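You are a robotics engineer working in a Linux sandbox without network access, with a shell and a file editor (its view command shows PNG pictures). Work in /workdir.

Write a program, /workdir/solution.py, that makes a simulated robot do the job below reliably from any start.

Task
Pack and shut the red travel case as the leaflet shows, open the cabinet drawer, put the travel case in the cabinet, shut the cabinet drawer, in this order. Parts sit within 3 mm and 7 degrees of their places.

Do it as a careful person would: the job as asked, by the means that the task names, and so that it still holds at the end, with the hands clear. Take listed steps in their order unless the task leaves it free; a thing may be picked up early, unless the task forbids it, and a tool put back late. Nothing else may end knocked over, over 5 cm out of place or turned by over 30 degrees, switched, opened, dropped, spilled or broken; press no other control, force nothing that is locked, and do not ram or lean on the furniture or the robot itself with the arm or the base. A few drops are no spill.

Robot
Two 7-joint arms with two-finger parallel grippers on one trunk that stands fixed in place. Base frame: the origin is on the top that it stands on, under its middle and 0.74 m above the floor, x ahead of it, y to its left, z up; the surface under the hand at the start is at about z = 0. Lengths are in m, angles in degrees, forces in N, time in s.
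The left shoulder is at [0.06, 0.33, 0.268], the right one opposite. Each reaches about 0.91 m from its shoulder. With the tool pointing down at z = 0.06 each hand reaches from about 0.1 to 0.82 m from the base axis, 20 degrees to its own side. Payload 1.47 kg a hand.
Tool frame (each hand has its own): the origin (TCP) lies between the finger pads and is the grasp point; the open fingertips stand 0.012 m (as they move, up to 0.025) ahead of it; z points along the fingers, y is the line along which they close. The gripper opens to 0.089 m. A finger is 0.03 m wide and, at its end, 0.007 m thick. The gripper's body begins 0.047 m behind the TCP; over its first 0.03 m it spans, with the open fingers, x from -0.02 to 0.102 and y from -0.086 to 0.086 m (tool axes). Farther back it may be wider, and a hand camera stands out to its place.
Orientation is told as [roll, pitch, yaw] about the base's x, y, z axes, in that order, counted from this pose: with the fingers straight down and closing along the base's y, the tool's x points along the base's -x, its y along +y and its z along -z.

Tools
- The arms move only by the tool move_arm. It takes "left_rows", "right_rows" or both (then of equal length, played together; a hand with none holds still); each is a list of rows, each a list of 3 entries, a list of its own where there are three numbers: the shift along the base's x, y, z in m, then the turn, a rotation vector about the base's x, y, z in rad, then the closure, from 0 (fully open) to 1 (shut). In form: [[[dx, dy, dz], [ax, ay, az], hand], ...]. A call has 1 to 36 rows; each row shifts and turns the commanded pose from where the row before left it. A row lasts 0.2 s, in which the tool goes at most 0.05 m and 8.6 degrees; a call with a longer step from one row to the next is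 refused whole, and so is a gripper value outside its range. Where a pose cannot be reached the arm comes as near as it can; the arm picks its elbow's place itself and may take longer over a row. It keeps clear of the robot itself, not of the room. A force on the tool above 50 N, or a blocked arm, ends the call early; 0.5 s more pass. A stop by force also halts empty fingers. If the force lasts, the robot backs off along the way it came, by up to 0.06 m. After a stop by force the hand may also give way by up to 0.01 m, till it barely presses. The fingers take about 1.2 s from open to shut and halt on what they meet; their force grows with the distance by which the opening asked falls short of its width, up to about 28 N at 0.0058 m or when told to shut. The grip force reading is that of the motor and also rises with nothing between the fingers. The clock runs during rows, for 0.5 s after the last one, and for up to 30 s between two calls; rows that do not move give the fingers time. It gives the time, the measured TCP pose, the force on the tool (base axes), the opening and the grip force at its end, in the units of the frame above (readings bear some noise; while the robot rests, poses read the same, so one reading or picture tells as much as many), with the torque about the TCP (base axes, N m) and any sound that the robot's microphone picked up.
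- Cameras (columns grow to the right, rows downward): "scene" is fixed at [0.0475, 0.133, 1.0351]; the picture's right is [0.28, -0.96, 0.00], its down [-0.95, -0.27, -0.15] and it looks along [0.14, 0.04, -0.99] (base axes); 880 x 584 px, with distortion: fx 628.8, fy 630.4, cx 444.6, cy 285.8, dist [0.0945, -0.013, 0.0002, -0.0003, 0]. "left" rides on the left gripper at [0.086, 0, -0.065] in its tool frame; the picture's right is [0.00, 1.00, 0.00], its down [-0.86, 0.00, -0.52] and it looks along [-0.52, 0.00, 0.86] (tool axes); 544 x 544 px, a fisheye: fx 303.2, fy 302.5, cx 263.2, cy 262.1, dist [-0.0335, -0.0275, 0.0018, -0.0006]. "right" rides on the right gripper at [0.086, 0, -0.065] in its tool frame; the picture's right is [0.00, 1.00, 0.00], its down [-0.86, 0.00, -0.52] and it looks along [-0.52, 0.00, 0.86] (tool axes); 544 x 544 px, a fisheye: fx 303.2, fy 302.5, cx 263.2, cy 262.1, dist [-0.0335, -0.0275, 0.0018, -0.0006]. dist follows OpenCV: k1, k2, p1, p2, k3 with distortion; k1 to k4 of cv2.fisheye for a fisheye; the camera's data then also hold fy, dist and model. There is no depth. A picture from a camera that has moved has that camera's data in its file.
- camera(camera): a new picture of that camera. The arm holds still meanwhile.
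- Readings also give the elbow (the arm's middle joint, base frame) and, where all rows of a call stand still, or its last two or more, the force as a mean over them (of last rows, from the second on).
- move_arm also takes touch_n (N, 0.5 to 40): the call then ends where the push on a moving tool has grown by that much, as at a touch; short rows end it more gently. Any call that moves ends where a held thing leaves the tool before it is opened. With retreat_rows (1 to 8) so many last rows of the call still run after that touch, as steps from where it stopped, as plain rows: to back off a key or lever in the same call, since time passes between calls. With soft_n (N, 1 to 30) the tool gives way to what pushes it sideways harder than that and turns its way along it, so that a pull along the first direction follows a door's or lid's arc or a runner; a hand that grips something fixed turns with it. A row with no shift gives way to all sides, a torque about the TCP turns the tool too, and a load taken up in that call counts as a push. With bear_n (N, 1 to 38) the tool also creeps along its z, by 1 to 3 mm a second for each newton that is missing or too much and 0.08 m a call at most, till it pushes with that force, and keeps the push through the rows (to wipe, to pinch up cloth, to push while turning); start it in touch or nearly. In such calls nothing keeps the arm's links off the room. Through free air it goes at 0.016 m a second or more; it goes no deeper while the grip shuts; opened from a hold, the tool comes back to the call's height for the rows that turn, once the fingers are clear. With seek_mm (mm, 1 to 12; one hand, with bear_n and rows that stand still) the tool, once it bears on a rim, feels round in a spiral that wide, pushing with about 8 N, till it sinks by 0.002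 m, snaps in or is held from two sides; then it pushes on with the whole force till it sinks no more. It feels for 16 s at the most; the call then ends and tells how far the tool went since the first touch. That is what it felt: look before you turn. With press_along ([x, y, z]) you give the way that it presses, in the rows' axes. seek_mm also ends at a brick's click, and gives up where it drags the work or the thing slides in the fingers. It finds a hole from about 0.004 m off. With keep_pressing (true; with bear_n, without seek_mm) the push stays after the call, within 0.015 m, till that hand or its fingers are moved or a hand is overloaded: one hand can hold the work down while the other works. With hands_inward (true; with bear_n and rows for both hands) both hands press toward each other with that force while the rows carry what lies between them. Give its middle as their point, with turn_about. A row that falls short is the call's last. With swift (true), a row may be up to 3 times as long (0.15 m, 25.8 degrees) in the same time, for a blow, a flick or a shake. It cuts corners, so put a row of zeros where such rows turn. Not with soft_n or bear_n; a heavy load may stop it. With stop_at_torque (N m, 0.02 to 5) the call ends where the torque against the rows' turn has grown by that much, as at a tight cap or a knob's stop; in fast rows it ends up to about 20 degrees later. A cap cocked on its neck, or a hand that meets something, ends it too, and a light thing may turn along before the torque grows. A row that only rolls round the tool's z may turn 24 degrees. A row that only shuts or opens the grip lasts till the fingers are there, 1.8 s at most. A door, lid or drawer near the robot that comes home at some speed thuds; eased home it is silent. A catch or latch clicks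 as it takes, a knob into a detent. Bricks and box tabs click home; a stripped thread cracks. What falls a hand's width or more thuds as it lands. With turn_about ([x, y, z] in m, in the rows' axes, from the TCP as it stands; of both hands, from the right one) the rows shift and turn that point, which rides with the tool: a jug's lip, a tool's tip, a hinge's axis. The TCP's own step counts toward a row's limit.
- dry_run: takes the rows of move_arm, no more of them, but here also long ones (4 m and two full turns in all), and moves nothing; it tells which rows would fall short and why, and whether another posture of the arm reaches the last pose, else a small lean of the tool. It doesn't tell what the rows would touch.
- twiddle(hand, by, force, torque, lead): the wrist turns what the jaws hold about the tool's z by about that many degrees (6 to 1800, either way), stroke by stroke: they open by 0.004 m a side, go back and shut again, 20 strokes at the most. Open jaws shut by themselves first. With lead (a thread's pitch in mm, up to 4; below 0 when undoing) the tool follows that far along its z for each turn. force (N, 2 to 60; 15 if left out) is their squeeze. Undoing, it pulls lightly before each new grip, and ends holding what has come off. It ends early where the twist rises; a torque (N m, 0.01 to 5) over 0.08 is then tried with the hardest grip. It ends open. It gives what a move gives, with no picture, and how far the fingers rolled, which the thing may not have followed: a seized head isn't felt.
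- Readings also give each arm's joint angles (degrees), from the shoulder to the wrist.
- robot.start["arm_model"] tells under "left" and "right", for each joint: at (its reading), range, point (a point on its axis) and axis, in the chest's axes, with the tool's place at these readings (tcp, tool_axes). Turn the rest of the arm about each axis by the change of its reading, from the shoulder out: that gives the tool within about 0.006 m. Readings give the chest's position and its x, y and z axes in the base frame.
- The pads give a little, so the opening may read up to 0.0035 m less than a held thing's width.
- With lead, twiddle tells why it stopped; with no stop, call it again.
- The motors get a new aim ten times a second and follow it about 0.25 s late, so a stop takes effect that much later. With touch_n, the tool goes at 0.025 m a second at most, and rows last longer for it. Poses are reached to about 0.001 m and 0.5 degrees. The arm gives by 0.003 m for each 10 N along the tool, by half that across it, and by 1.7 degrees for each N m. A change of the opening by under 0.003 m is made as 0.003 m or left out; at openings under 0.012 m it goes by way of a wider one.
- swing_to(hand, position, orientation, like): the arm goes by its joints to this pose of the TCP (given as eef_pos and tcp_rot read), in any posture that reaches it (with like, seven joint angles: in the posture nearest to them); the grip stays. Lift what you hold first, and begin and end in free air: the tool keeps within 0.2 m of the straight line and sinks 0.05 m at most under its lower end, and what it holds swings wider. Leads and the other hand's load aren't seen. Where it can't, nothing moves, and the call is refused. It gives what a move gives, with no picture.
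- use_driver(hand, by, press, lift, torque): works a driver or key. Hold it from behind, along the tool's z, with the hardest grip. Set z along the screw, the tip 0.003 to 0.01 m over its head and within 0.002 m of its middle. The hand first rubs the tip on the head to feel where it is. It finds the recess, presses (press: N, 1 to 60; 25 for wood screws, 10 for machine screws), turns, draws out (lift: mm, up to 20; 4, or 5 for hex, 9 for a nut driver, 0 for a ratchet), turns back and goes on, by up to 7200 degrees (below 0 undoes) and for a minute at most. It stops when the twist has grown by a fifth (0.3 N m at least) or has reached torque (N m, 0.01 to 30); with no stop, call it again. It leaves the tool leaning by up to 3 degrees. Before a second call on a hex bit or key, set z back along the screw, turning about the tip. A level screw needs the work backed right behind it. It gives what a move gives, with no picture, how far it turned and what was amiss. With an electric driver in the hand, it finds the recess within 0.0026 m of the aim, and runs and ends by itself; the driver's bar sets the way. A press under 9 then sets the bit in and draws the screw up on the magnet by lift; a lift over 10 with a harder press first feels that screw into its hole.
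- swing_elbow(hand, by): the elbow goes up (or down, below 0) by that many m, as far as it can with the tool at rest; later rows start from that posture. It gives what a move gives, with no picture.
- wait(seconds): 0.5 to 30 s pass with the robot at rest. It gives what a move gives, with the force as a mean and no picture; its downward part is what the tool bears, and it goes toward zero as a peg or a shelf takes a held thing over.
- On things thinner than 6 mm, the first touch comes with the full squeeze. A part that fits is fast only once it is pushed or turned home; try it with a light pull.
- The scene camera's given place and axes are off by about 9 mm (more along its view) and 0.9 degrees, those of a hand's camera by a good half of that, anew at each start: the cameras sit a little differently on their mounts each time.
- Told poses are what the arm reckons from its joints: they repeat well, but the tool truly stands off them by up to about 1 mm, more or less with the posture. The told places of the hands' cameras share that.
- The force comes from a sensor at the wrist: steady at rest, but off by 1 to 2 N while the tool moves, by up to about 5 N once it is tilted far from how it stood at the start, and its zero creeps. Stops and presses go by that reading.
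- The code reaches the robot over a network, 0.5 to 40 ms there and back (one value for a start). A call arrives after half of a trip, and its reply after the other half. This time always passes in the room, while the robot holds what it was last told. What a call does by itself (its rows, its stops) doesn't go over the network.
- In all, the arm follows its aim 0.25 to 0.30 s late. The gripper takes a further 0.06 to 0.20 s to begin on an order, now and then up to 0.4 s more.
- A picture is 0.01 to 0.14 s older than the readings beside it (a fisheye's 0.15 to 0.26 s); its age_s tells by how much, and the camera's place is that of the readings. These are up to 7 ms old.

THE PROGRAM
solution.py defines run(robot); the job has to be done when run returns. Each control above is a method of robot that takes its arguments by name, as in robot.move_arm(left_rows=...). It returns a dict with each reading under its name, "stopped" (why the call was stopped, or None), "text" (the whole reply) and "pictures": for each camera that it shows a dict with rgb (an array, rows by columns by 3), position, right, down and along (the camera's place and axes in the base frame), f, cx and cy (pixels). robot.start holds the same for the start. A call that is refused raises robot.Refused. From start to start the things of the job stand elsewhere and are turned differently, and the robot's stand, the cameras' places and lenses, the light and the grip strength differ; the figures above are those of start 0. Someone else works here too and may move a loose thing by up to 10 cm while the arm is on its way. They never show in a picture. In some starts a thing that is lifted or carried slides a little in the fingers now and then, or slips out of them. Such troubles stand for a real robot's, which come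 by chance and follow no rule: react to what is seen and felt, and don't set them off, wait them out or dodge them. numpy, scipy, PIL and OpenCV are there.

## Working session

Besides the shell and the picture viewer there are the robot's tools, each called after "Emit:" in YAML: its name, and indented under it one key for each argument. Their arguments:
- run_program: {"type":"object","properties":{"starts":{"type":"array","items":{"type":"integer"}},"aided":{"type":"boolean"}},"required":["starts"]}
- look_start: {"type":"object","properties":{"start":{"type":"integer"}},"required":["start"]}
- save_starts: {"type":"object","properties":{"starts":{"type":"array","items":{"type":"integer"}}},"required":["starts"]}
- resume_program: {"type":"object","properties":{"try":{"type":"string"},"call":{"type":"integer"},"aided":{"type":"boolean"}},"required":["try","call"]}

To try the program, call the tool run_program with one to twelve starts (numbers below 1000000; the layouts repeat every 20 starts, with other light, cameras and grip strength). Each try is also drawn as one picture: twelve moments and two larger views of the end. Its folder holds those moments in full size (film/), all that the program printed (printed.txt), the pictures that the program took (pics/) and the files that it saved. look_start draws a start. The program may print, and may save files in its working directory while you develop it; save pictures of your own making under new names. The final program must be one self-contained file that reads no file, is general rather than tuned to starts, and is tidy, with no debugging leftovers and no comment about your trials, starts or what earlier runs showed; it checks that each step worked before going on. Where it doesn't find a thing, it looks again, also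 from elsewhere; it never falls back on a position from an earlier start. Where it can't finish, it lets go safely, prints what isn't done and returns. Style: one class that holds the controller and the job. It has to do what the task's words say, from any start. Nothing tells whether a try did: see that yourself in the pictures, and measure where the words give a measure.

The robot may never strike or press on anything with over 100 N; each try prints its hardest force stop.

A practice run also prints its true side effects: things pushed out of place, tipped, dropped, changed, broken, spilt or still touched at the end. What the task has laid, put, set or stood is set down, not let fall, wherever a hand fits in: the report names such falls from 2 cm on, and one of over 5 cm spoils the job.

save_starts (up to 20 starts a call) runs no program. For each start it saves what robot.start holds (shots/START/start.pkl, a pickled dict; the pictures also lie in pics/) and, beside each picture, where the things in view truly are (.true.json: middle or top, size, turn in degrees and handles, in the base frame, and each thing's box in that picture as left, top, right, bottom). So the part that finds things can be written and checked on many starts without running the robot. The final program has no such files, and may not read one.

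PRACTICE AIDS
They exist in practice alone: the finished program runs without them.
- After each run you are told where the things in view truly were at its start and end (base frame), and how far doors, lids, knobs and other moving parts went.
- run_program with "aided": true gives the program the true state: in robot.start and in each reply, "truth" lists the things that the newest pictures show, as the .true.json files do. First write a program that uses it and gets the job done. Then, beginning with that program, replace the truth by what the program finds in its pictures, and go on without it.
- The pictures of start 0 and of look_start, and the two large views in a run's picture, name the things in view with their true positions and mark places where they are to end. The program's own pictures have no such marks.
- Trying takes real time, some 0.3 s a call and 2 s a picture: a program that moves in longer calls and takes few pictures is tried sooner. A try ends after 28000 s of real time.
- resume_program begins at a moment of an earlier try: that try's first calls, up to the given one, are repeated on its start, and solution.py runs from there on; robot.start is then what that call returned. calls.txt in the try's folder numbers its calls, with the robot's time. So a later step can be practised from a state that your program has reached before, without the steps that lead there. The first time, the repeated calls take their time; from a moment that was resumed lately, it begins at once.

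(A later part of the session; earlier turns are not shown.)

```bash
cd /workdir && cat dev/c_vis.py
```

```text
# ------------------------------------------------------------------------------------- vision

def colours(rgb):
    """How much each pixel has of the colours of the things, balanced on the grey table."""
    image = cv2.GaussianBlur(rgb.astype(np.float32), (0, 0), .7) + 1
    darkest, brightest = image.min(2), image.max(2)
    grey = (darkest > .62 * brightest) & (darkest > 60)
    red, green, blue = np.moveaxis(image / (np.median(image[grey], 0) if grey.any() else 150), 2, 0)
    warm, yellow = np.log(red / green), np.log(green / blue)
    brass = ramp(yellow, .6, .9) * ramp(warm, .55, .4)
    return {'green': green,
            'warm': ramp(warm, .1, .25),
            'red': ramp(warm, .3, .6) * ramp(yellow, .35, .15),
            'pink': ramp(warm, .08, .3) * ramp(yellow, .35, .15),
            'orange': ramp(warm, .3, .55) * ramp(yellow, .12, .35),
            'brass': brass,
            'brown': ramp(warm + yellow, 0, .1) * ramp(warm, .6, .45) * ramp(green, .65, .5),
            'blue': ramp(yellow, -.15, -.35),
            'black': ramp(warm, .6, .3) * ramp(green, .55, .4),
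            'light': np.maximum(ramp(np.maximum(green, blue), .3, .55), brass)}


def make_view(picture, pose, gap, mount):
    """A hand's picture with its colours and the part of it that the gripper leaves free."""
    frame = Rotation.from_matrix([picture['right'], picture['down'], picture['along']]).as_matrix()
    view = {**picture, **colours(picture['rgb']), 'origin': 1000 * np.array(picture['position']),
            'frame': frame, 'mount': mount}
    rows, columns = np.indices(picture['rgb'].shape[:2])
    view['seen'] = np.float32((np.hypot(columns - picture['cx'], rows - picture['cy']) < 295) & (rows < 440))
    tip, inner = fingertip(gap) + 3, gap / 2 - 2
    section = [(inner, tip), (inner + 13, tip), (inner + 22, tip - 35), (85, -47), (inner, -47)]
    for side in (1, -1):
        view['seen'] *= 1 - covered(view, pose[:3] + [[x, side * y, z] for x in (-17, 17) for y, z in section] @ axes(pose).T)
    return view


def covered(view, corners):
    """The pixels that a body with these corners covers."""
    return cv2.fillConvexPoly(0 * view['seen'], cv2.convexHull(np.int32(project(view, corners))), 1)


def masked(view, keep):
    return {**view, 'seen': view['seen'] * keep}


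def on_red(view):
    """A view in which whatever is not the case's lining counts as a tool's colour."""
    return {**view, 'light': 1 - view['red']}


def project(view, points):
    """Fisheye pixels of points; the view's mount corrects the camera's told place and axes."""
    turn = Rotation.from_rotvec(np.radians(view['mount'][3:])).as_matrix()
    x, y, z = np.moveaxis(((points - view['origin']) @ view['frame'].T - view['mount'][:3]) @ turn, -1, 0)
    radius = np.hypot(x, y) + 1e-9
    angle = np.minimum(np.arctan2(radius, z), 1.3)
    scale = angle * np.polyval([*view['dist'][::-1], 1], angle ** 2) / radius
    return np.stack([view['f'] * x * scale + view['cx'], view['fy'] * y * scale + view['cy']], -1)


def top_view(views, colour, points):
    """The mean colour at a grid of points, and which of them any view shows."""
    total = count = 0
    for view in views:
        pixels = project(view, points).astype(np.float32)
        seen = cv2.remap(view['seen'], pixels, None, cv2.INTER_LINEAR)
        total = total + seen * cv2.remap(view[colour].astype(np.float32), pixels, None, cv2.INTER_LINEAR)
        count = count + seen
    return total / np.maximum(count, 1), np.minimum(count, 1)


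def stencils(polygons, rim, cell, radius):
    """Weights over the inside of polygons and over a rim round them."""
    inside = np.zeros((8 * radius + 4,) * 2, np.uint8)
    cv2.fillPoly(inside, [np.int32(np.round(16 * (4 * (p / cell + radius) + 1.5))) for p in polygons], 1, shift=4)
    near = cv2.distanceTransform(1 - inside, cv2.DIST_L2, 5) <= 4 * rim / cell
    masks = [cv2.resize(np.float32(mask), None, fx=.25, fy=.25, interpolation=cv2.INTER_AREA)
             for mask in (inside, near & (inside == 0))]
    return [mask / max(mask.sum(), 1) for mask in masks]


def search(views, layers, centre, reach, yaws, cell, base):
    """The place on a grid round a centre at which the layers of a pattern fit best, and its score."""
    radius = int(max(np.linalg.norm(np.vstack(layer.polygons), axis=1).max() + layer.rim
                     for layer in layers) / cell) + 2
    far_x, far_y = np.broadcast_to(np.int32(np.divide(reach, cell)), 2)
    y, x = cell * np.mgrid[-far_y - radius:far_y + radius + 1, -far_x - radius:far_x + radius + 1]
    parts = []
    for colour, height, polygons, weight, rim in layers:
        image, seen = top_view(views, colour, at(centre, x, y, base + height)[..., :3])
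        if colour == 'light':  # a light tool can't be told from the bare table behind it
            telling = 1 - cv2.morphologyEx(image, cv2.MORPH_OPEN, np.ones((int(8 / cell) * 2 + 1,) * 2))
            image, seen = image * telling, seen * telling
        inside, around = stencils(polygons, rim, cell, radius)
        parts += [(2 * image - seen, weight * inside), (image, -weight * around)] if rim else [(image, weight * inside)]
    scores = []
    for yaw in yaws:
        turn = cv2.getRotationMatrix2D((radius, radius), -float(yaw), 1)
        scores.append(sum(cv2.matchTemplate(image, cv2.warpAffine(weights, turn, weights.shape), cv2.TM_CCORR)
                          for image, weights in parts))
    k, row, column = np.unravel_index(np.argmax(scores), np.shape(scores))
    return shifted(centre, cell * (column - far_x), cell * (row - far_y), yaws[k]), scores[k][row, column]


def match(views, name, centre, reach, spread, base=0.):
    """Where a thing is within a reach and a spread of yaw from a place, and how well it fits (up to 1)."""
    cell, layers = PATTERNS[name]
    place, _ = search(views, layers, centre, reach, np.arange(-spread, spread + 1, 5), 4 * cell, base)
    return search(views, layers, place, 6 * cell, np.arange(-5, 5.1, .5) if spread else [0], cell, base)


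def silhouette(view, stations, place):
    """Pixels and pixel normals of a thing's outline as the camera sees it."""
    x, y, nx, ny, low, high = stations.T
    foot, top, along, outside = project(view, np.array([
        at(place, x, y, low), at(place, x, y, high), at(place, x - ny, y + nx, high),
        at(place, x + nx, y + ny, high)])[..., :3])
    normals = unit((along - top)[:, ::-1] * [-1, 1])
    normals *= np.sign(dot(outside - top, normals))[:, None]
    return np.where((dot(foot - top, normals) > 0)[:, None], foot, top), normals


def trace(view, name, place, span):
    """The edges that a view shows within a span of pixels from a thing's outline."""
    colour, stations = EDGES[name]
    pixels, normals = silhouette(view, stations, place)
    offsets = np.arange(-span, span + .1, .25)
    lines = (pixels[:, None] + offsets[:, None] * normals[:, None]).T[::-1]
    fall = -4 * gaussian_filter1d(map_coordinates(view[colour], lines, order=1), 2, axis=0, order=1)
    best = fall.argmax(0)
    clear = (map_coordinates(view['seen'], lines, order=1).min(0) > .9) & (fall.max(0) > .05)
    clear &= (best > 0) & (best < len(offsets) - 1)
    return stations[clear], (pixels + offsets[best, None] * normals)[clear], normals[clear]


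def solve(views, traces, place, mount, freedom, scale):
    """The place and, as far as it is free, the camera's mount that fit traced edges; and the misfit."""
    def misfits(values):
        trial = mount + freedom * values[3:] * [5, 5, 5, .5, .5, .5]
        return np.concatenate([dot(silhouette({**view, 'mount': trial}, stations, place + values[:3])[0] - marks,
                                   normals) for view, (stations, marks, normals) in zip(views, traces)]
                              + [values * np.r_[.01, .01, .01, np.full(6, .3)]])

    result = least_squares(misfits, np.zeros(9), loss='cauchy', f_scale=scale, max_nfev=10 * len(views))
    return (place + result.x[:3], mount + freedom * result.x[3:] * [5, 5, 5, .5, .5, .5],
            np.median(abs(result.fun)))


def fit(view, name, place, freedom=0):
    """Refine a place on a thing's edges. Gives it with the traced edges, or None if they don't fit."""
    mount = view['mount']
    for span in (12, 6, 3, 2):
        edges = trace({**view, 'mount': mount}, name, place, span)
        if len(edges[0]) < 20:
            return None
        place, mount, misfit = solve([view], [edges], place, mount, freedom, max(.5, span / 5))
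    return (place, edges) if misfit < .8 else None
```

```bash
cd /workdir && cat dev/d_plan.py dev/stray.py
```

```text
# ----------------------------------------------------------------- where the hands have to go

def sighting(point, span, yaw, pitch):
    """Poses from which the camera sees a point at that distance."""
    return by(at([*point[:2], 0], 0, 0, point[2], yaw, pitch), CAMERA + span * SIGHT)


def hinge_grip(case, x, flip):
    return at(case, x, 0, 34, flip)


def rest_grip(rest, end, flip):
    """Across the ends of the rails."""
    return at(rest, 0, 103 * end, 32, 90 + flip)


def withdrawal(pose, way):
    """From a grip back along the fingers, then up."""
    back = by(pose, [0, 0, way])
    return [back, raised(back, 35)]


def holder(case, x, z):
    """With the fingertips over the case's front end, leaning away from it."""
    return by(at(case, x, 0, z, 0, -25), [0, 0, fingertip(58)])


def lid_grip(case, lifted, side):
    """With a corner of the fingertips on the lid's end wall, when the lid is lifted by that angle."""
    cos, sin = np.cos(np.radians(lifted)), np.sin(np.radians(lifted))
    pitch = side * (46 + 8 * side - lifted)
    return by(at(case, 68.7, 36 * cos + 5.2 * sin, HINGE + 36 * sin - 5.2 * cos, 90 * side, pitch),
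              [-15 * side, 0, 25.2])


def lid_arcs(case, step):
    """For either way round of the hand: a pose over the lid, the grips that raise it, and two that leave it."""
    arcs = [[lid_grip(case, lifted, side) for lifted in range(0, 103, step)] for side in (1, -1)]
    return np.array([[raised(grips[0], 40), *grips, *withdrawal(grips[-1], 18)] for grips in arcs])


def astride(case, ajar, flip):
    """The pose and gap with a finger on either side of the edge of a lid that is ajar by that angle."""
    cos, sin = np.cos(np.radians(ajar)), np.sin(np.radians(ajar))
    gap = (10 * cos + HINGE) / sin + 4
    return at(case, 35, gap / 2 - 57 * cos - 1, HINGE + 57 * sin - 10 + fingertip(gap), flip), gap


def body_grip(shut, base, flip, pitch):
    """Across the shut case, down over the walls of its lower half."""
    return by(at(shut, 0, 0, base + 8.5, flip, pitch), [0, 0, fingertip(56)])


def drawer_grips():
    """Grips in the drawer's frame, as (pose, gap before, width, least opening of the drawer)."""
    knob = [(by(at([0, 0, 0], 0, -118, 44, 90 * side, -side * lean, roll), [0, 0, 12]), 45, 22, 0)
            for side, lean, roll in product((1, -1), (10, 25), (0, 20, -20, 35, -35))]
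    panel = [(by(at([0, 0, 0], x, -83.5, 64, flip, pitch), [0, 0, 25]), 30, 12, 50)
             for x, flip, pitch in product((0, 70, -70), (0, 180), (0, 25))]
    return knob + panel


def packing_room(case, things):
    """The least margin of both hands' work at the open case."""
    work = [('left', holder(case, -72, 13)), ('right', at(case, 41, 0, 75))]
    work += [('right', at(case, x, y, 32, yaw)) for y in (-40, 40) for x, yaw in ((45, 0), (55, -90), (12, -90))]
    return np.min([room(hand, pose, things) for hand, pose in work]
                  + [clearance(footprint('case', case), things).min(-1)], 0)


def lid_room(hand, case, things):
    """The margin of a hand that raises and lowers the lid."""
    raising = room(hand, lid_arcs(case, 17), things).min(1)
    lowering = [room(hand, astride(case, 30, flip)[0], things) for flip in (0, 180)]
    return np.minimum(np.max(raising, 0), np.max(lowering, 0))


def drawer_strokes(cabinet, out, goal, things):
    """Ways to slide the drawer toward a goal as (hand, poses, gap, width, how far out at the end),
    first those that get farthest and have most room."""
    stops, strokes = np.linspace(out, goal, 12), []
    for hand, (grip, gap, width, least) in product(SIDE, drawer_grips()):
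        poses = at(shifted(cabinet, 0, -stops), *grip)
        margins = np.minimum.accumulate(np.min([room(hand, poses, things), room(hand, withdrawal(poses, 45)[1], things),
                                                np.where(stops < least, -1, 30)], 0))
        most = (margins > 0).sum()
        for count in range(most, 1, -3):
            worth = count + margins[count - 1] / 20 - abs(grip[5]) / 100
            strokes.append((-worth, (hand, poses[:count], gap, width, stops[count - 1])))
    return [stroke for _, stroke in sorted(strokes, key=lambda entry: entry[0])]


def drawer_limit(cabinet):
    """How far the drawer could come out before it meets the foot of a column of the robot."""
    stops = np.arange(2 * DRAWER_TRAVEL)
    free = np.min([distance(np.array([x, y, 0]), 'drawer', shifted(cabinet, 0, -stops)) - radius
                   for x, y, radius in COLUMNS], 0)
    return np.cumprod(free > 16).sum()


def berth_in_drawer(cabinet, out):
    """The place for the shut case at which a hand fits between the drawer's front and the cabinet."""
    return shifted(cabinet, 0, -163 + (DRAWER_TRAVEL - out) / 2)


def body_room(hand, shut, base, things):
    """The margin of the best grip across the shut case."""
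    return np.max([room(hand, body_grip(shut, base, flip, pitch), things)
                   for flip, pitch in product((0, 180), BODY_PITCHES)], 0)


def picking_room(rest, things):
    return np.min([room('right', at(rest, 35, y, z), things) for y in (-80, 0, 80) for z in (43, 90)], 0)


def sweep(start, goal):
    """Places along a straight slide, in the last but one axis."""
    return start + np.linspace(0, 1, 7)[:, None] * (goal - start)[..., None, :]


def spots(yaws):
    return grid(range(150, 451, 20), range(-260, 261, 20), yaws).T

def hidden(view, place, x0, x1, y0, y1, low, high):
    """The pixels that a box covers."""
    corners, mask = rectangle(x0, x1, y0, y1), 0 * view['seen']
    x, y = np.linspace(corners, np.roll(corners, -1, 0), 12).T.transpose(0, 1, 2).reshape(2, -1)
    for z in np.linspace(low, high, 4):
        cv2.fillPoly(mask, [np.int32(project(view, at(place, x, y, z)[:, :3]).round())], 1)
    return mask


def relief(case, rest):
    """What a dropped tool can come to lie on, as boxes (place, x0, x1, y0, y1, low, high)."""
    return ([(case, -70, 70, -57, 0, 0, BASE_FLOOR), (case, -70, 70, 0, 57, 0, LID_FLOOR), (rest, -40, 40, -100, 100, 0, 6)]
            + [(rest, x - 3, x + 3, -100, 100, 0, RAIL_TOP) for x in (-17.5, 17.5)]
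            + [(case, x - 2, x + 2, -56, 56, 0, RIM) for x in (-68.5, 68.5)]
            + [(case, -69, 69, y - half, y + half, 0, RIM) for y, half in ((-55.5, 2), (0, 3), (55.5, 2))])


def ground(points, boxes):
    """The height of what lies under points."""
    heights = []
    for place, x0, x1, y0, y1, _, high in boxes:
        x, y = local(place, points)
        heights.append(high * ((x0 < x) & (x < x1) & (y0 < y) & (y < y1)))
    return np.max(heights, 0)


def settled(places, length, boxes):
    """The height of the middle and the rise per mm of rods that lie on boxes."""
    x = np.linspace(2, length / 2, 11)
    before, behind = (ground(at(places[:, None], side * x), boxes) for side in (-1, 1))
    rise = (behind[:, None] - before[..., None]) / (x + x[:, None])
    middle = (before[..., None] + rise * x[:, None]).reshape(len(places), -1)
    return middle.max(1), rise.reshape(middle.shape)[np.arange(len(places)), middle.argmax(1)]


def oddities(view, case, rest, known):
    """A view in which 'light' is whatever belongs neither to the table, the case or the rest, nor
    to the known boxes. On the bare table, steel shows only by its edges."""
    board, inner = (hidden(view, rest, -x, x, -60 - x, 60 + x, 0, 6) for x in (43, 37))
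    shell = hidden(view, case, -72, 72, -60, 60, 0, RIM)
    lining = sum(hidden(view, case, -65, 65, 5.5 * side, 52 * side, RIM, RIM) for side in (1, -1))
    free = view['seen'] * (1 - np.max([hidden(view, *box) for box in known], 0))
    table = free * (1 - board) * (1 - shell)
    image = np.log(view['rgb'] + 8.)
    detail = abs(cv2.GaussianBlur(image, (0, 0), 1.2) - cv2.GaussianBlur(image, (0, 0), 2.5)).max(2)
    grain = np.median(detail[table > 0])
    edges = np.float32(cv2.erode(table, np.ones((5, 5))) * ramp(detail, 2 * grain + .002, 3 * grain + .01))
    disc = partial(cv2.getStructuringElement, cv2.MORPH_ELLIPSE)
    filled = cv2.erode(cv2.dilate(edges, disc((15, 15))), disc((21, 21)))
    light = table * filled + inner * np.maximum(view['brass'], view['light'] * (1 - view['brown'])) + lining * (1 - view['red'])
    return {**view, 'seen': free * np.minimum(table + inner + lining, 1), 'light': light}


def find_stray(views, tool, centre, reach, boxes, things):
    """The best fit of a tool to what the views show as odd, as (x, y, yaw, z, rise), and its score."""
    across, heights = np.arange(-reach - 45, reach + 46), np.arange(2, 33, 2)
    points = np.stack(np.meshgrid(centre[0] + across, centre[1] + across, heights, indexing='ij'), -1)
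    evidence = 0
    for view in views:
        odd, seen = top_view([view], 'light', points.reshape(len(across), -1, 3))
        evidence += (odd - .3 * seen).reshape(points.shape[:3]) / len(views)
    evidence[clearance(points[..., 0, :], things) < 30] = -1
    x = np.linspace(-.47, .47, 16) * tool.length
    half, ends = np.interp(x, *np.array(tool.profile).T), tool.length / 2 + np.array([4, 8])
    inside = np.r_[x, x], np.r_[half, -half] / 2
    outside = np.r_[x, x, ends, ends, -ends, -ends], np.r_[half + 3, -half - 3, np.zeros(8)]

    def evidence_at(lies, x, y):
        samples = at(lies[:, None], x / np.hypot(1, lies[:, 4:]), y, lies[:, 3:4] + x * lies[:, 4:] + tool.height / 2)
        return map_coordinates(evidence, ((samples[..., :3] - points[0, 0, 0]) / [1, 1, 2]).T, order=1, mode='nearest')

    chance = np.random.default_rng(0)
    odds = np.maximum(evidence.ravel(), 1e-3) ** 2
    places = np.c_[chance.choice(points.reshape(-1, 3), 20000, p=odds / odds.sum())[:, :2], chance.uniform(-180, 180, 20000)]
    for spread in np.geomspace(4, .4, 7):
        lies = np.c_[places, *settled(places, tool.length, boxes)]
        scores = evidence_at(lies, *inside).mean(0) - evidence_at(lies, *outside).clip(0).mean(0)
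        best = places[np.argsort(-scores)[:100]]
        places = np.vstack([best, best.repeat(30, 0) + chance.normal(0, spread, (3000, 3))])
    return lies[scores.argmax()], scores.max()
```

```bash
cd /workdir && sed -n 1,400p dev/e_job.py
```

```text
class Job:
    """The controller of the two arms and the steps of the job."""

    def __init__(self, robot):
        self.robot = robot
        self.readings = robot.start
        self.aim = {hand: self.pose(hand) for hand in SIDE}
        self.opening = {hand: self.gap(hand) for hand in SIDE}
        self.mount = {hand: np.zeros(6) for hand in SIDE}
        self.load = {hand: [] for hand in SIDE}  # points of what a hand holds, in its tool frame
        self.level = 0.  # the table's height as the right arm tells it
        self.things = {}  # the places of all that stands on the table
        self.homes = {}  # where things stood that had to be moved aside
        self.laid = set()  # the tools that have left the rest

    # ------------------------------------------------------------------------------ controller

    def pose(self, hand):
        return np.r_[1000 * np.array(self.readings[hand + '_eef_pos']), self.readings[hand + '_tcp_rot'][::-1]]

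    def gap(self, hand):
        return 1000 * self.readings[hand + '_finger_gap']

    def rows(self, hand, poses, pace, turn_pace):
        rows, last = [], self.aim[hand]
        closure = float(np.clip(1 - self.opening[hand] / FULL_GAP, 0, 1))
        for pose in poses:
            shift, turn = pose[:3] - last[:3], Rotation.from_matrix(axes(pose) @ axes(last).T).as_rotvec()
            count = int(max(np.linalg.norm(shift) / pace, np.degrees(np.linalg.norm(turn)) / turn_pace)) + 1
            rows += [[(shift / count / 1000).tolist(), (turn / count).tolist(), closure]] * count
            last = pose
        return rows

    def move(self, hand, poses, pace=45., touch=None):
        """Go through poses at so many mm a row. With touch, stop at that force and tell whether it came."""
        poses = np.atleast_2d(poses)
        rows = self.rows(hand, poses, pace, min(pace, 8.3))
        self.aim[hand] = poses[-1]
        for first in range(0, len(rows), 36):
            limits = {'touch_n': touch} if touch else {}
            reply = self.readings = self.robot.move_arm(**{hand + '_rows': rows[first:first + 36]}, **limits)
            if reply['stopped'] or 'short by' in reply['text']:
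                self.aim[hand] = self.pose(hand)
                if touch and 'as much as was asked' in str(reply['stopped']):
                    return True
                raise Setback(f"the {hand} arm stopped: {reply['stopped'] or 'out of reach'}")
        return False

    def trim(self, hand, tolerance=.3):
        """Take out what the tool still stands off its aim."""
        goal, pose = self.aim[hand], self.pose(hand)
        if np.linalg.norm(goal[:3] - pose[:3]) > tolerance:
            self.aim[hand] = pose
            self.move(hand, goal)

    def shove(self, hand, pose):
        """Go level to a pose against friction, making up for what the arm gives, and ease off there."""
        for _ in range(3):
            self.move(hand, self.aim[hand] + (pose - self.pose(hand)) * [1, 1, 0, 0, 0, 0], 2)
        self.move(hand, np.r_[self.pose(hand)[:2], self.aim[hand][2:]], 3)

    def fingers(self, hand, gap):
        if gap != self.opening[hand]:
            self.opening[hand] = gap
            self.move(hand, self.aim[hand])
        return self.gap(hand)

    def reaches(self, hand, poses):
        poses = poses[np.unique(np.linspace(0, len(poses) - 1, 36).round().astype(int))]
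        return 'short' not in self.robot.dry_run(**{hand + '_rows': self.rows(hand, poses, np.inf, np.inf)})['text']

    def swing(self, hand, pose, joints):
        """Go to a pose by the joints, with the upper arm untwisted and the last four joints near these."""
        azimuth = bearing(hand, posture(hand, pose)[0] + SHOULDER[hand])
        self.readings = self.robot.swing_to(hand=hand, position=(pose[:3] / 1000).tolist(),
                                            orientation=pose[:2:-1].tolist(), like=[-SIDE[hand] * azimuth, 0, 0, *joints])
        self.aim[hand] = self.pose(hand)

    def untwist(self, hand):
        """Undo the twist that the upper arm gathers as it moves, which would narrow its reach."""
        joints = self.readings[hand + '_joint angles']
        if abs(joints[2]) > 45 and not len(self.load[hand]):
            with suppress(Setback, self.robot.Refused):
                self.move(hand, raised(self.aim[hand], 60 - np.clip(hand_clearance(self.aim[hand], self.things), 20, 60)))
                self.swing(hand, self.aim[hand], joints[3:])

    def route(self, hand, goal, then=()):
        """A way to a pose over the top of things, or None unless that and the poses to follow are in reach."""
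        ways, other = [], self.aim[OTHER[hand]]
        for way, cost in routes(hand, self.aim[hand], goal):
            apart = hands_apart(way, other) - min(hands_apart(self.aim[hand], other) - 8, 25)
            lack = np.maximum(10 - np.minimum(room(hand, way, self.things, self.load[hand]), apart), 0)
            cruise = way[way[:, 2] == way[:, 2].max()]
            if lack.max() < 22 and hand_clearance(cruise, self.things, self.load[hand]).min() > 1:
                ways.append((cost + lack.max() + lack.mean(), way))
        ways.sort(key=lambda entry: entry[0])
        ways = ([*self.kept_low(hand, way), goal] for _, way in ways[:5])
        return next((way for way in ways if self.reaches(hand, np.array([*way, *then]))), None)

    def kept_low(self, hand, way):
        """With a load, a way rises only where it has to."""
        low = raised(way, np.minimum(self.aim[hand][2] - way[:, 2], 0))
        count = np.cumprod(room(hand, low, self.things, self.load[hand]) > 12).sum() if len(self.load[hand]) else 0
        return [*low[:count], *way[count - 1:]] if count else way

    def travel(self, hand, goal, then=(), pace=45.):
        """Go to a pose if there is a route, and tell whether there was."""
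        way = self.route(hand, goal, then)
        if way:
            self.move(hand, way, pace)
            self.trim(hand, 1.2)
        return bool(way)

    def approach(self, hand, plans, but=(), cost=0., pace=45.):
        """Of several plans (option, step, pose), go to the start of the best one and give its index."""
        self.untwist(hand)
        plans = np.array(plans, ndmin=3)
        turn = np.array([abs(winding(hand, plan[0]) - winding(hand, self.aim[hand])).max() for plan in plans])
        margins = room(hand, plans, self.obstacles(*but)).min(1)
        for index in np.argsort(cost + turn / 30 - np.minimum(margins, 15))[:6]:
            if margins[index] > -12 and self.travel(hand, plans[index, 0], plans[index, 1:], pace):
                return index
        raise Setback(f'the {hand} arm finds no way there')

    def obstacles(self, *but):
        return {name: place for name, place in self.things.items() if name not in but}

    def park(self, hand):
        if np.linalg.norm(self.aim[hand][:3] - PARK[hand][:3]) > 20:
            self.approach(hand, PARK[hand])

    def touch_down(self, hand, pose):
        """Feel for a surface that the tool should meet at this pose; give the height at the touch."""
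        if self.move(hand, raised(pose, 4), 5, touch=2) or not self.move(hand, raised(pose, -5), 1, touch=1.5):
            raise Setback('a surface is not where it seems')
        return self.pose(hand)[2]

    def grasp(self, hand, pose, gap, width):
        """Come down on a thing with the fingers at that gap, and close them on its width."""
        self.fingers(hand, gap)
        if self.move(hand, pose, 5, touch=3) and np.linalg.norm(self.aim[hand][:3] - pose[:3]) > min(width / 5, 4):
            raise Setback('the fingers met something on the way down')
        if not max(width - 4, .8) < self.fingers(hand, 0) < width + 2.5:
            self.release(hand, gap)
            raise Setback('the grip missed')

    def release(self, hand, gap, rise=40):
        self.load[hand] = []
        self.fingers(hand, gap)
        self.move(hand, raised(self.aim[hand], np.array([12, rise])), 12)

    def take_along(self, hand, name):
        """Count a thing to the hand that has grasped it, no longer to the table."""
        points = footprint(name, self.things[name])
        self.load[hand] = (points - self.aim[hand][:3]) @ axes(self.aim[hand])
        return self.things.pop(name)

    def let_go(self):
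        """Set down what is held where it is, and lift the hands off."""
        for hand in SIDE:
            self.aim[hand] = self.pose(hand)
            if len(self.load[hand]):
                self.move(hand, raised(self.aim[hand], 27 - self.aim[hand][2]), 4, touch=3)
            if self.aim[hand][2] < 110 or len(self.load[hand]):
                self.release(hand, self.gap(hand) + 8 if self.opening[hand] == 0 else self.opening[hand], 60)

    # --------------------------------------------------------------------------------- looking

    def picture(self, hand):
        self.readings = self.robot.wait(seconds=.6)
        picture = self.robot.camera(camera=hand)['pictures'][hand]
        return make_view(picture, self.pose(hand), self.gap(hand), self.mount[hand])

    def look(self, hand, point, span):
        """A view from straight above a point, with little turning of the hand."""
        turn, pitch = grid(range(-180, 180, 20), (18, 6, 30))
        poses = by(at([*point[:2], self.aim[hand][3]], 0, 0, point[2] + span, turn, pitch), CAMERA)
        self.approach(hand, poses[:, None], cost=abs(pitch - 18) / 4)
        return self.picture(hand)

    def locate(self, hand, name, span=160, base=0.):
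        """Look closely at a thing, following it if it has been moved. Gives the last view."""
        for far in (0, 1, 0, 1, 0):
            known = self.things[name]
            view = self.look(hand, [*known[:2], base + 10], span + 150 * far)
            place = self.recognise(view, name, known, 60 + 100 * far, base)
            if place is not None:
                self.things[name] = place
                if not far and np.linalg.norm(place[:2] - known[:2]) < 30:
                    return view
        raise Setback(f'the {name} is not to be seen')

    def recognise(self, view, name, near, reach, base=0.):
        """The place of a thing if a view shows it within a reach of a place, else None."""
        place, score = match([view], name, near, reach, 60, base)
        if score < .3:
            return None
        if name in EDGES:
            place, _ = fit(view, name, place, not view['mount'].any()) or (None, None)
        return place

    def follow_case(self, view):
        """Update the open case's place from a view, or from a new one. Gives the view that showed it."""
        place = self.recognise(view, 'case', self.things['case'], 25)
        if place is None:
            return self.locate('right', 'case')
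        self.things['case'] = place
        return view

    def survey(self):
        """Find the things from high above, from more places as long as one is missing."""
        views = [make_view(self.robot.start['pictures'][hand], self.aim[hand], self.gap(hand), self.mount[hand])
                 for hand in SIDE] if self.readings is self.robot.start else []
        for hand in SIDE:
            self.move(hand, raised(self.aim[hand], max(330 - self.aim[hand][2], 0)))
        for count, (hand, x, y) in enumerate(LOOKOUTS):
            if count > 1:
                self.park(OTHER[hand])
            pose = np.array([x, y, 330., 180, 15, 0])
            self.swing(hand, pose, [110, 0, 80, -SIDE[hand] * bearing(hand, pose)])
            views.append(self.picture(hand))
            if count > 0:
                found = {name: match(views, name, np.array([400., 0, -90]), (600, 350), spread)
                         for name, spread in (('case', 180), ('rest', 180), ('cabinet', 80), ('leaflet', 60))}
                self.things = {name: place for name, (place, score) in found.items() if score > .25}
                if len(self.things) == len(found):
                    self.things['drawer'] = self.things['cabinet']
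                    return
        raise Setback('not seen: ' + ', '.join(name for name in found if name not in self.things))

    def calibrate(self, hand):
        """Find how the hand's camera truly sits, from views of the open case from all sides."""
        self.park(OTHER[hand])
        self.mount[hand][:] = 0
        self.locate(hand, 'case', 190)
        views, traces = [], []
        for twist, span, pitch, aside in ((260, 170, 18, 55), (260, 170, 18, -55), (180, 240, 18, 0),
                                          (100, 170, 18, 55), (100, 170, 18, -55), (150, 150, 0, 0)):
            point = np.r_[self.things['case'][:2], 10]
            turn, lean = grid((0, 20, -20, 45, -45), (0, 12, -12, 25, -25))
            poses = by(sighting(point, span, bearing(hand, point) - twist + turn, pitch + lean), [0, aside, 0])
            self.approach(hand, poses[:, None], cost=abs(turn) / 8 + abs(lean) / 4)
            views.append(self.picture(hand))
            found = fit(views[-1], 'case', match(views[-1:], 'case', self.things['case'], 20, 5)[0], 1)
            if not found:
                raise Setback('the case does not show clearly')
            traces.append(found[1])
        place, mount, misfit = solve(views, traces, self.things['case'], self.mount[hand], 1, .5)
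        if misfit > .45:
            raise Setback('the views of the case disagree')
        self.things['case'], self.mount[hand][:] = place, mount

    # ----------------------------------------------------------------------------- making room

    def plan_table(self):
        """Places for the case and the rest at which the hands have room, moving both little."""
        fixed, case, rest = self.obstacles('case', 'rest'), self.things['case'], self.things['rest']
        cases = np.vstack([case, spots(range(-140, -39, 10))])
        case_worth = np.minimum(packing_room(cases, fixed), 22) - 100 * (abs(wrap(cases[:, 2] + 90)) > 51)
        case_worth += np.clip(np.max([lid_room(hand, cases, fixed) for hand in SIDE], 0), 0, 15) / 3
        case_worth[0] += 4
        rests = np.vstack([rest, rest + grid(range(-100, 241, 20), range(-300, 161, 20), range(-60, 61, 20)).T])
        rests = rests[(picking_room(rests, fixed) > 0) | (np.arange(len(rests)) == 0)]
        slides = sweep(rest, rests)
        dragging = np.max([room('right', rest_grip(slides, end, flip), fixed).min(1)
                           for end, flip in product((1, -1), (0, 180))], 0)
        dragging = np.minimum(dragging, clearance(footprint('rest', slides[:, 1:]), fixed).min((1, 2)) + 5)
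        dragging[0] = np.inf
        rest_worth = np.minimum(np.minimum(picking_room(rests, fixed), dragging), 22)
        rest_worth -= np.linalg.norm((rests - rest) * [1, 1, 3], axis=1) / 50
        rest_worth[0] += 8
        cases, case_worth = cases[case_worth > 0], case_worth[case_worth > 0]
        keep = np.argsort(-rest_worth)[:300]
        rests, rest_worth = rests[keep], rest_worth[keep]
        if not len(cases):
            raise Setback('there is no room to work at the case')
        apart = np.array([distance(footprint('case', cases), 'rest', place).min(-1) for place in rests])
        worth = rest_worth[:, None] + case_worth + np.minimum(apart - 30, 0)
        r, c = np.unravel_index(worth.argmax(), worth.shape)
        return cases[c], rests[r]

    def arrange(self):
        """Bring the case and the rest to where the two hands can work on them."""
        self.park('left')
        self.locate('right', 'rest', 230)
        case, rest = self.plan_table()
        if np.linalg.norm(rest - self.things['rest']) > 1:
            swept = footprint('rest', sweep(self.things['rest'], rest)).reshape(-1, 3)
            if distance(swept, 'case', self.things['case']).min() < 15:
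                asides = np.vstack([case, spots(case[2:])])
                free = np.min([distance(swept, 'case', asides[:, None]).min(-1) - 10,
                               room('right', hinge_grip(asides, 5, 0), self.obstacles('case')),
                               clearance(footprint('case', asides), self.obstacles('case')).min(-1)], 0)
                self.move_case(asides[np.argmax(np.minimum(free, 15) - np.linalg.norm(asides - case, axis=1) / 50)])
            self.drag_rest(rest)
        self.move_case(case)

    def move_case(self, goal):
        """Carry the open case by its hinge, beside the tools if it holds any."""
        for _ in range(3):
            self.locate('right', 'case')
            off = self.things['case'] - goal
            if np.linalg.norm(off[:2]) < 8 and abs(wrap(off[2])) < 5:
                return
            x, flip = grid((38,) if self.laid else (5, 38, -48), (0, 180))
            here, there = hinge_grip(self.things['case'], x, flip), hinge_grip(goal, x, flip)
            plans = np.stack([raised(here, 25), here], 1)
            ending = np.minimum(room('right', there, self.obstacles('case')), 15)
            index = self.approach('right', plans, ['case'], abs(x) / 10 - ending)
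            self.grasp('right', here[index], 26, 7)
            self.carry('right', 'case', goal, there[index], 15)
            self.release('right', 22)
        raise Setback('the case does not stay where it is put')

    def carry(self, hand, name, goal, pose, height):
        """Lift the grasped case, take it to a place and lower it till it stands."""
        width = self.gap(hand)
        self.take_along(hand, name)
        try:
            self.move(hand, raised(self.aim[hand], 12), 5)
            self.approach(hand, raised(pose, height), [name, 'drawer', 'cabinet'], pace=25)
            if abs(self.gap(hand) - width) > 3:
                raise Setback('the case has slipped')
            self.move(hand, raised(pose, -2), 3, touch=3)
        finally:
            self.things[name] = goal + np.r_[self.aim[hand][:2] - pose[:2], self.aim[hand][3] - pose[3]]

    def drag_rest(self, goal):
        """Slide the rest over the table by the end of its rails."""
        for _ in range(3):
            self.locate('right', 'rest', 230)
            start = self.things['rest']
            if np.linalg.norm(start - goal) < 8:
                return
            plans = [rest_grip(sweep(start, goal), end, flip) for end, flip in product((1, -1), (0, 180))]
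            plan = plans[self.approach('right', [[raised(plan[0], 30), *plan] for plan in plans], ['rest'])]
            self.grasp('right', plan[0], 62, 41)
            self.homes.setdefault('rest', start)
            self.things['rest'] = goal
            self.move('right', plan, 5, touch=12)
            self.release('right', 55)
        raise Setback('the rest does not stay where it is put')

    # --------------------------------------------------------------------------------- packing

    def feel_level(self):
        """Touch the floor of the case, to know heights as the right arm tells them."""
        self.fingers('right', 0)
        pose = at(self.things['case'], 35, -29, BASE_FLOOR + fingertip(0))
        self.approach('right', [raised(pose, 20), pose], ['case'])
        self.level = self.touch_down('right', pose) - pose[2]
        self.release('right', 30)

    def pack(self, tool):
        """Bring a tool from the rest under its loop."""
        self.park('left')
        if tool.name not in self.laid:
            self.pick(tool)
            self.lay(tool)
        self.push_home(tool)

    def pick(self, tool):
        grip_x, grip_z = tool.grip
        for _ in range(3):
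            berth = shifted(self.things['rest'], 0, tool.berth)
            self.approach('right', at(berth, grip_x, 0, 90))
            self.fingers('right', tool.width + 14)
            view = self.picture('right')
            place, score = match([view], tool.name, berth, (8, 8), 10, RAIL_TOP)
            if score > .35:
                break
            self.locate('right', 'rest', 230)
        else:
            raise Setback(f'the {tool.name} is not to be seen')
        gap = tool.width + 14
        pose = at(place, 28, 0, RAIL_TOP + fingertip(gap))
        self.move('right', raised(pose, 12), 15)
        rail = self.touch_down('right', pose)
        pose = at(place, grip_x, 0, rail + grip_z)
        self.move('right', [raised(self.aim['right'], 1), at(place, grip_x, 0, rail + max(grip_z, 1)), pose], 8)
        self.grasp('right', pose, gap, tool.width)
        depth = self.pose('right')[2] - rail + fingertip(gap)
        self.load['right'] = [[x, 0, depth] for x in (grip_x + tool.length / 2, grip_x - tool.length / 2)]
        self.move('right', raised(pose, 20), 6)

    def tip_in_hand(self, view, tool):
        """The underside of the held tool's tip, in the tool frame."""
        pose, depth = self.pose('right'), self.load['right'][0][2]
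        held = np.r_[pose[:2], pose[3]]
        place, score = match([on_red(view)], tool.name, shifted(held, -tool.grip[0]), (8, 2), 0, pose[2] - depth)
        if score < .25 or self.gap('right') < max(tool.width - 4, .8):
            raise Setback(f'the {tool.name} is not in the hand as it should be')
        x, y = local(held, shifted(place, -tool.length / 2))
        return np.array([-x, y, depth])

    def lay(self, tool):
        """Slide the tip of the held tool into its loop and let it lie on the case's floor."""
        self.approach('right', at(self.things['case'], 68, -28.8, 64), pace=35)
        view = self.picture('right')
```

```bash
cd /workdir && sed -n 400,760p dev/e_job.py
```

```text
        view = self.picture('right')
        tip = self.tip_in_hand(view, tool)
        if self.follow_case(view) is not view:
            self.approach('right', at(self.things['case'], 68, -28.8, 64), pace=35)
        floor = tool.floor + self.level
        depth, first, last, skew = tool.feed

        def tip_at(inside, z, pitch=first, yaw=.7 * skew):
            return by(at(self.things['case'], LOOP_MOUTH - inside, tool.lane, z, yaw, pitch), tip)

        self.move('right', tip_at(-3, floor + 4), 10)
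        self.trim('right')
        self.move('right', tip_at(-3, floor - 1), 1, touch=1.5)
        if self.move('right', [tip_at(min(depth, 14), floor - .5), tip_at(depth, floor - .3, last, skew)], 2, touch=5):
            self.move('right', raised(self.aim['right'], .5))
        self.laid.add(tool.name)
        self.release('right', max(12, tool.width + 3.5))

    def lie_of(self, view, tool):
        """The place of a tool in or near its lane, in the case's frame."""
        case = self.things['case']
        lining = at(case, *grid(np.linspace(-66, 66, 5), np.sign(tool.lane) * np.array([4, 53.5]), [RIM]))
        loop = at(case, *grid((-27.5, -16), (tool.lane - 9, tool.lane + 9), (tool.floor, tool.floor + tool.height + 2)))
        view = masked(on_red(view), covered(view, lining[:, :3]) * (1 - covered(view, loop[:, :3])))
        place, score = match([view], tool.name, shifted(case, 0, tool.lane), (34, 5), 10, tool.floor)
        if score < .2:
            raise Setback(f'the {tool.name} is not in its lane')
        return np.r_[local(case, place), wrap(place[2] - case[2])]

    def push_home(self, tool):
        """Push a laid tool through its loop till it is seen to be in its place. The pushes aim
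        a little short, since a tool is hard to bring back."""
        goal, before = LOOP_X + tool.heel[0], np.inf
        for count in range(8):
            view = self.follow_case(self.look('right', at(self.things['case'], -5, tool.lane, 10)[:3], 150))
            lie = self.lie_of(view, tool)
            left = lie[0] - LOOP_X
            if left < 1.2 + .2 * count and np.hypot(left, lie[1] - tool.lane) < 2.4 and abs(lie[2]) < 5.5:
                return
            if abs(left) < 6 and (count and left < 0 or abs(before - left) < 2):
                goal -= left - .7
            before = left
            if left < 0 or lie[0] + tool.heel[0] > 58:
                self.drag(tool, lie, 1.5 - left if left < 0 else -15)
            else:
                self.push(tool, lie, goal)
        raise Setback(f'the {tool.name} does not go into its place')

    @contextmanager
    def case_held(self, forward):
        """Have the left hand bear on the case: on its front rims against a forward push, else
        on the floor behind them, between the lanes."""
        over = holder(self.things['case'], -72 if forward else -49.5, 25)
        away = by(over, [0, 0, 45])
        self.fingers('left', 58 if forward else 34)
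        self.approach('left', [away, over], ['case'])
        self.move('left', over, 15)
        if not self.move('left', raised(over, -17), 1.5, touch=3):
            raise Setback('the left hand missed the case')
        self.move('left', raised(self.aim['left'], -3))
        yield
        self.move('left', [over, away], 12)
        self.park('left')

    def push(self, tool, lie, goal):
        """Push a tool's rear end to a goal with the back of a finger, steering it onto the middle
        of its lane. A rear end close to the wall is started with the other finger outside the wall."""
        heel_x, heel_y, _ = shifted(lie, tool.heel[0])
        gap, goal = (0, goal) if heel_x < 50 else (24, 42)
        start = heel_x + min(((53.4 if gap == 0 else 60.4) - heel_x) / 2, 5)
        steer = np.clip(1.45 * (tool.lane - heel_y), -9, 9)
        y = np.sign(tool.lane) * np.clip(abs(tool.lane) - 4, 21 + abs(steer) / 2, 36 - abs(steer) / 2)
        z = tool.floor + tool.heel[1] + self.level + fingertip(gap)
        xs = np.array([start, start, heel_x, (heel_x + 3 * goal) / 4, goal]) + FINGER + gap / 2
        plans = np.array([at(self.things['case'], xs, y + steer * np.array([-.5, -.5, -.5, .5, .5]),
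                             z + np.array([15, 0, 0, 0, 0]), yaw) for yaw in (-90, 90)])
        plan = plans[self.approach('right', plans, ['case'])]
        ahead = unit(plan[2] - plan[1])
        self.fingers('right', gap)
        with self.case_held(True):
            case, _ = fit(self.picture('right'), 'case', self.things['case']) or (self.things['case'], None)
            plan[:, :2] += (shifted(case, heel_x, y) - shifted(self.things['case'], heel_x, y))[:2]
            self.things['case'] = case
            self.move('right', plan[0], 5)
            self.trim('right')
            for _ in range(4):
                if not self.move('right', plan[1], 2, touch=2):
                    break
                plan[2:, 2] = self.aim['right'][2] + .4
                if plan[2, 2] < z + tool.height + .5:
                    break
                plan[1] += 1.2 * ahead
                plan[2:, 2] = z
                self.move('right', [raised(self.aim['right'], 2), raised(plan[1], 11)], 4)
            self.move('right', plan[2:], 3, touch=12)
            back = self.aim['right'] - 2 * ahead
            self.move('right', [back, raised(back, 25)], 12)

    def drag(self, tool, lie, way):
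        """Slide a tool along its lane with an edge of the fingertips pressed on its back."""
        x, y, _ = shifted(lie, min(tool.heel[0] - 5, 55 - lie[0]))
        z = tool.floor + tool.height + self.level
        turn, lean = grid((0, 20, -20, 35, -35), (25, 15))[..., None]
        plans = by(at(self.things['case'], x + np.array([0, 0, way]), y, z + np.array([15, 0, 0]), 180 + turn, -lean),
                   [14, 0, fingertip(0)])
        plan = plans[self.approach('right', plans, ['case'], (abs(turn) / 5 - lean / 2)[:, 0])]
        self.fingers('right', 0)
        with self.case_held(way < 0):
            self.trim('right')
            plan[1:, 2] = self.touch_down('right', plan[1]) - 5
            self.move('right', plan[1], 2)
            self.shove('right', plan[2])
            self.move('right', raised(self.aim['right'], np.array([6, 25])), 8)

    # --------------------------------------------------------------------------------- the lid

    def shut_case(self):
        """Swing the lid over and press it home, till the case is seen and felt to be shut."""
        hand = 'right'
        for _ in range(4):
            seen = self.sight_case(hand)
            if seen == 'case':
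                hand = self.make_room_for_lid()
                self.raise_lid(hand)
            elif seen and self.press_lid(hand):
                return
            self.lower_lid(hand)
        raise Setback('the lid does not shut')

    def sight_case(self, hand):
        """Look at the case and keep it under the name of the state that it is seen in. Gives that
        name, or None if it looks neither open nor shut, as when its lid stands."""
        self.park(OTHER[hand])
        state = 'case' if 'case' in self.things else 'shut case'
        hinge = shifted(self.things[state], 0, HALF * (state == 'shut case'))
        for span, reach in ((220, 60), (340, 170)):
            view = self.look(hand, at(hinge, 0, -15, 10)[:3], span)
            for name, place in (('case', hinge), ('shut case', shifted(hinge, 0, -HALF))):
                place = self.recognise(view, name, place, reach)
                if place is not None:
                    self.things = {**self.obstacles('case', 'shut case'), name: place}
                    return name
        if state == 'case':
            raise Setback('the case is not to be seen')

    def make_room_for_lid(self):
        """Move the case if no hand has room to swing its lid. Gives the hand that is to do it."""
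        others, case = self.obstacles('case'), self.things['case']
        cases = np.vstack([case, spots(range(-180, 180, 15))])
        margins = np.array([lid_room(hand, cases, others) for hand in SIDE])
        free = np.minimum(clearance(footprint('case', cases), others).min(-1) - 10,
                          np.max([room('right', hinge_grip(cases, 38, flip), others) for flip in (0, 180)], 0))
        effort = np.linalg.norm(cases[:, :2] - case[:2], axis=1) + abs(wrap(cases[:, 2] - case[2]))
        worth = np.minimum(np.minimum(margins, free), 22) - effort / 30
        worth[:, 0] = margins[:, 0] + 18
        for side, index in zip(*np.unravel_index(np.argsort(-worth, None)[:8], worth.shape)):
            hand = list(SIDE)[side]
            self.park(OTHER[hand])
            if any(self.route(hand, arc[0], arc) for arc in lid_arcs(cases[index], 6)
                   if room(hand, arc, others).min() > 0):
                if index:
                    self.park('left')
                    self.move_case(cases[index])
                return hand
        raise Setback('there is no room to swing the lid')

    def raise_lid(self, hand):
        """Pinch the lid's end wall and swing it up till it stands."""
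        self.park(OTHER[hand])
        self.locate(hand, 'case')
        case = self.things['case']
        arcs = lid_arcs(case, 6)
        arc = arcs[self.approach(hand, arcs, ['case'])]
        self.grasp(hand, arc[1], 13, 2.5)
        self.things = {**self.obstacles('case'), 'shut case': shifted(case, 0, -HALF)}
        self.move(hand, arc[2:-2], 5, touch=10)
        self.fingers(hand, 13)
        self.move(hand, withdrawal(self.aim[hand], 18), 12)

    def lower_lid(self, hand):
        """With a finger on either side of the standing lid's edge, tip it over and ease it down."""
        hinge = shifted(self.things['shut case'], 0, HALF)
        starts = at(hinge, 35, -3, 62, np.array([0, 180]))
        flip = 180 * self.approach(hand, np.stack([raised(starts, 50), starts], 1), ['shut case'])
        self.fingers(hand, 80)
        if self.move(hand, starts[flip // 180], 6, touch=3):
            raise Setback('the fingers met the lid on the way down')
        self.fingers(hand, 45)
        for ajar in (78, 66, 54, 44, 36, 30, 25, 21):
            pose, self.opening[hand] = astride(hinge, ajar, flip)
            self.move(hand, pose, 4)
        aside = raised(self.aim[hand], 0)
        aside[:2] = shifted(np.r_[aside[:2], hinge[2]], 0, -5)[:2]
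        self.move(hand, [aside, raised(aside, 50)], 4)

    def press_lid(self, hand, base=0.):
        """Press on the lid near its clasp, and tell whether it lies as low as a shut lid does."""
        self.fingers(hand, 0)
        poses = at(self.things['shut case'], 0, -8, base + SHUT_HEIGHT + fingertip(0), np.arange(0, 360, 90))
        pose = poses[self.approach(hand, np.stack([raised(poses, 60), poses], 1), ['shut case', 'drawer'])]
        shut = not self.move(hand, raised(pose, 4), 5, touch=3) and self.move(hand, raised(pose, -5), 1.5, touch=3)
        if shut:
            self.move(hand, raised(self.aim[hand], -3), 1.5)
        self.move(hand, raised(pose, 60), 15)
        return shut

    # ----------------------------------------------------------------------------- the cabinet

    def out(self):
        return -local(self.things['cabinet'], self.things['drawer'])[1]

    def read_drawer(self, hand):
        """Look where the cabinet stands and how far its drawer is out."""
        self.park(OTHER[hand])
        for span, reach in ((290, 30), (350, 120), (250, 120)):
            view = self.look(hand, at(self.things['cabinet'], 0, -85 - self.out() / 2, 44)[:3], span)
            cabinet = self.recognise(view, 'cabinet', self.things['cabinet'], reach)
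            if cabinet is not None:
                for part, y, out, play, least in (('drawer', -88, 78, 62, .45), ('knob', -112, 8, 10, .22)):
                    place, score = match([view], part, shifted(cabinet, 0, y - out), (0, play), 0)
                    if score > least:
                        out = np.clip(y - local(cabinet, place)[1], 0, DRAWER_TRAVEL)
                        self.things.update(cabinet=cabinet, drawer=shifted(cabinet, 0, -out))
                        return
        raise Setback('the drawer is not to be seen')

    def nudge_cabinet(self):
        """If the robot is in the drawer's way, slide the cabinet back a little by the shut drawer's knob."""
        for _ in range(2):
            cabinet = self.things['cabinet']
            moved = np.linalg.norm((cabinet - self.homes.setdefault('cabinet', cabinet))[:2])
            behind = clearance(footprint('cabinet', cabinet), self.obstacles('cabinet', 'drawer'), ()).min()
            way = min(DRAWER_TRAVEL + 2 - drawer_limit(cabinet), 41 - moved, behind - 5)
            if way > 3:
                self.read_drawer(self.stroke(0, way))

    def clear_drawers_way(self):
        """Have the shut case lie clear of the drawer, where a hand that reaches into it can take it."""
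        self.read_drawer('left')
        self.nudge_cabinet()
        cabinet = self.things['cabinet']
        out = min(drawer_limit(cabinet), DRAWER_TRAVEL)
        others = {**self.obstacles('shut case'), 'drawer': shifted(cabinet, 0, -out)}
        places = np.vstack([self.things['shut case'], spots(range(-90, 90, 30))])
        reaching = [np.minimum(body_room(hand, places, 0, others),
                               body_room(hand, berth_in_drawer(cabinet, out), DRAWER_FLOOR, {})) for hand in SIDE]
        free = np.minimum(np.max(reaching, 0), clearance(footprint('shut case', places), others).min(-1) - 15)
        if free[0] < 8:
            now = self.obstacles('shut case')
            carrying = np.array([body_room(hand, places, 0, now) for hand in SIDE])
            carrying = np.minimum(carrying, carrying[:, :1])
            best = np.argmax(np.minimum(np.minimum(free, carrying.max(0)), 20)
                             - np.linalg.norm(places[:, :2] - places[0, :2], axis=1) / 40)
            hand = list(SIDE)[carrying[:, best].argmax()]
            self.put(hand, places[best], 0, 15)
            self.locate(hand, 'shut case', 200)

    def slide_drawer(self, opening):
        """Pull the drawer out as far as it comes, or push it home; with a new grip where room ends."""
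        hand, before = 'left', -np.inf
        for _ in range(5):
            self.read_drawer(hand)
            goal = min(drawer_limit(self.things['cabinet']), DRAWER_TRAVEL) if opening else 0
            blocked = opening and 100 < self.out() < before + 2
            if abs(self.out() - goal) < 2.5 or blocked:
                return
            before, hand = self.out(), self.stroke(goal)
        raise Setback('the drawer does not go all the way')

    def stroke(self, goal, beyond=0.):
        """Slide the drawer toward a goal with one grip, and the cabinet so far beyond. Gives the hand."""
        cabinet, start = self.things['cabinet'], self.out()
        inward = at(cabinet, 0, 1) - at(cabinet)
        for hand, poses, gap, width, out in drawer_strokes(cabinet, start, goal, self.obstacles('drawer'))[:30]:
            self.park(OTHER[hand])
            self.untwist(hand)
            if self.travel(hand, withdrawal(poses[0], 45)[0], [*poses, *withdrawal(poses[-1] + beyond * inward, 45)]):
                self.grasp(hand, poses[0], gap, width)
                end = self.aim[hand] + (start - out) * inward
                self.things.update(cabinet=shifted(cabinet, 0, beyond), drawer=shifted(cabinet, 0, beyond - out))
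                if beyond:
                    self.shove(hand, end + beyond * inward)
                elif not self.move(hand, end - np.clip(start - out, -6, 6) * inward, 5, touch=7):
                    self.move(hand, end + {0: 4, DRAWER_TRAVEL: -2}.get(out, 0) * inward, 1, touch=4)
                self.fingers(hand, gap)
                self.move(hand, withdrawal(self.aim[hand], 45), 15)
                return hand
        raise Setback('no hand reaches the drawer')

    def put(self, hand, goal, base, height):
        """Take the shut case across its width, and set it down at a place from that height."""
        self.park(OTHER[hand])
        self.locate(hand, 'shut case', 200)
        flip, turn, pitch = grid((0, 180), (0, 180), BODY_PITCHES)
        here, there = body_grip(self.things['shut case'], 0, flip, pitch), body_grip(goal, base, flip + turn, pitch)
        ending = np.minimum(room(hand, there, {} if base else self.obstacles('shut case')), 25)
        swing = np.array([abs(winding(hand, a) - winding(hand, b))[0] for a, b in zip(here, there)])
        index = self.approach(hand, np.stack([raised(here, 35), here], 1), ['shut case'], pitch / 10 + swing / 30 - ending)
        self.grasp(hand, here[index], 75, 56)
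        self.carry(hand, 'shut case', goal + [0, 0, turn[index]], there[index], height)
        self.release(hand, 63, height + 20)

    def stow_case(self):
        """Set the shut case down in the open drawer."""
        berth = berth_in_drawer(self.things['cabinet'], self.out())
        margins = {hand: min(body_room(hand, self.things['shut case'], 0, self.obstacles('shut case')),
                             body_room(hand, berth, DRAWER_FLOOR, {})) for hand in SIDE}
        hand = max(margins, key=margins.get)
        self.read_drawer(hand)
        self.put(hand, berth_in_drawer(self.things['cabinet'], self.out()), DRAWER_FLOOR, 66)
        self.locate(hand, 'shut case', 220, DRAWER_FLOOR)
        del self.things['shut case']

    # --------------------------------------------------------------------------------- the job

    def tidy_up(self):
        """Slide the rest back to where it stood, and take the hands away."""
        self.park('left')
        if 'rest' in self.homes:
            self.drag_rest(self.homes['rest'])
        self.park('right')

    def steps(self):
        return [('find the things', self.survey),
                ("calibrate the right hand's camera", partial(self.calibrate, 'right')),
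                ('make room to work', self.arrange),
                ('feel the height of the case', self.feel_level),
                ("calibrate the left hand's camera", partial(self.calibrate, 'left')),
                *[(f'pack the {tool.name}', partial(self.pack, tool)) for tool in TOOLS],
                ('shut the case', self.shut_case),
                ("clear the drawer's way", self.clear_drawers_way),
                ('open the drawer', partial(self.slide_drawer, True)),
                ('put the case in the drawer', self.stow_case),
                ('shut the drawer', partial(self.slide_drawer, False)),
                ('tidy up', self.tidy_up)]

    def run(self):
        steps = self.steps()
        for index, (name, step) in enumerate(steps):
            for _ in range(4):
                try:
                    step()
                    break
                except (Setback, self.robot.Refused) as setback:
                    print(f'{name}: {setback}')
                    with suppress(Setback, self.robot.Refused):
                        self.let_go()
            else:
                print('Not done: ' + ', '.join(name for name, _ in steps[index:]))
                return
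        print('Done.')


def run(robot):
    Job(robot).run()
```

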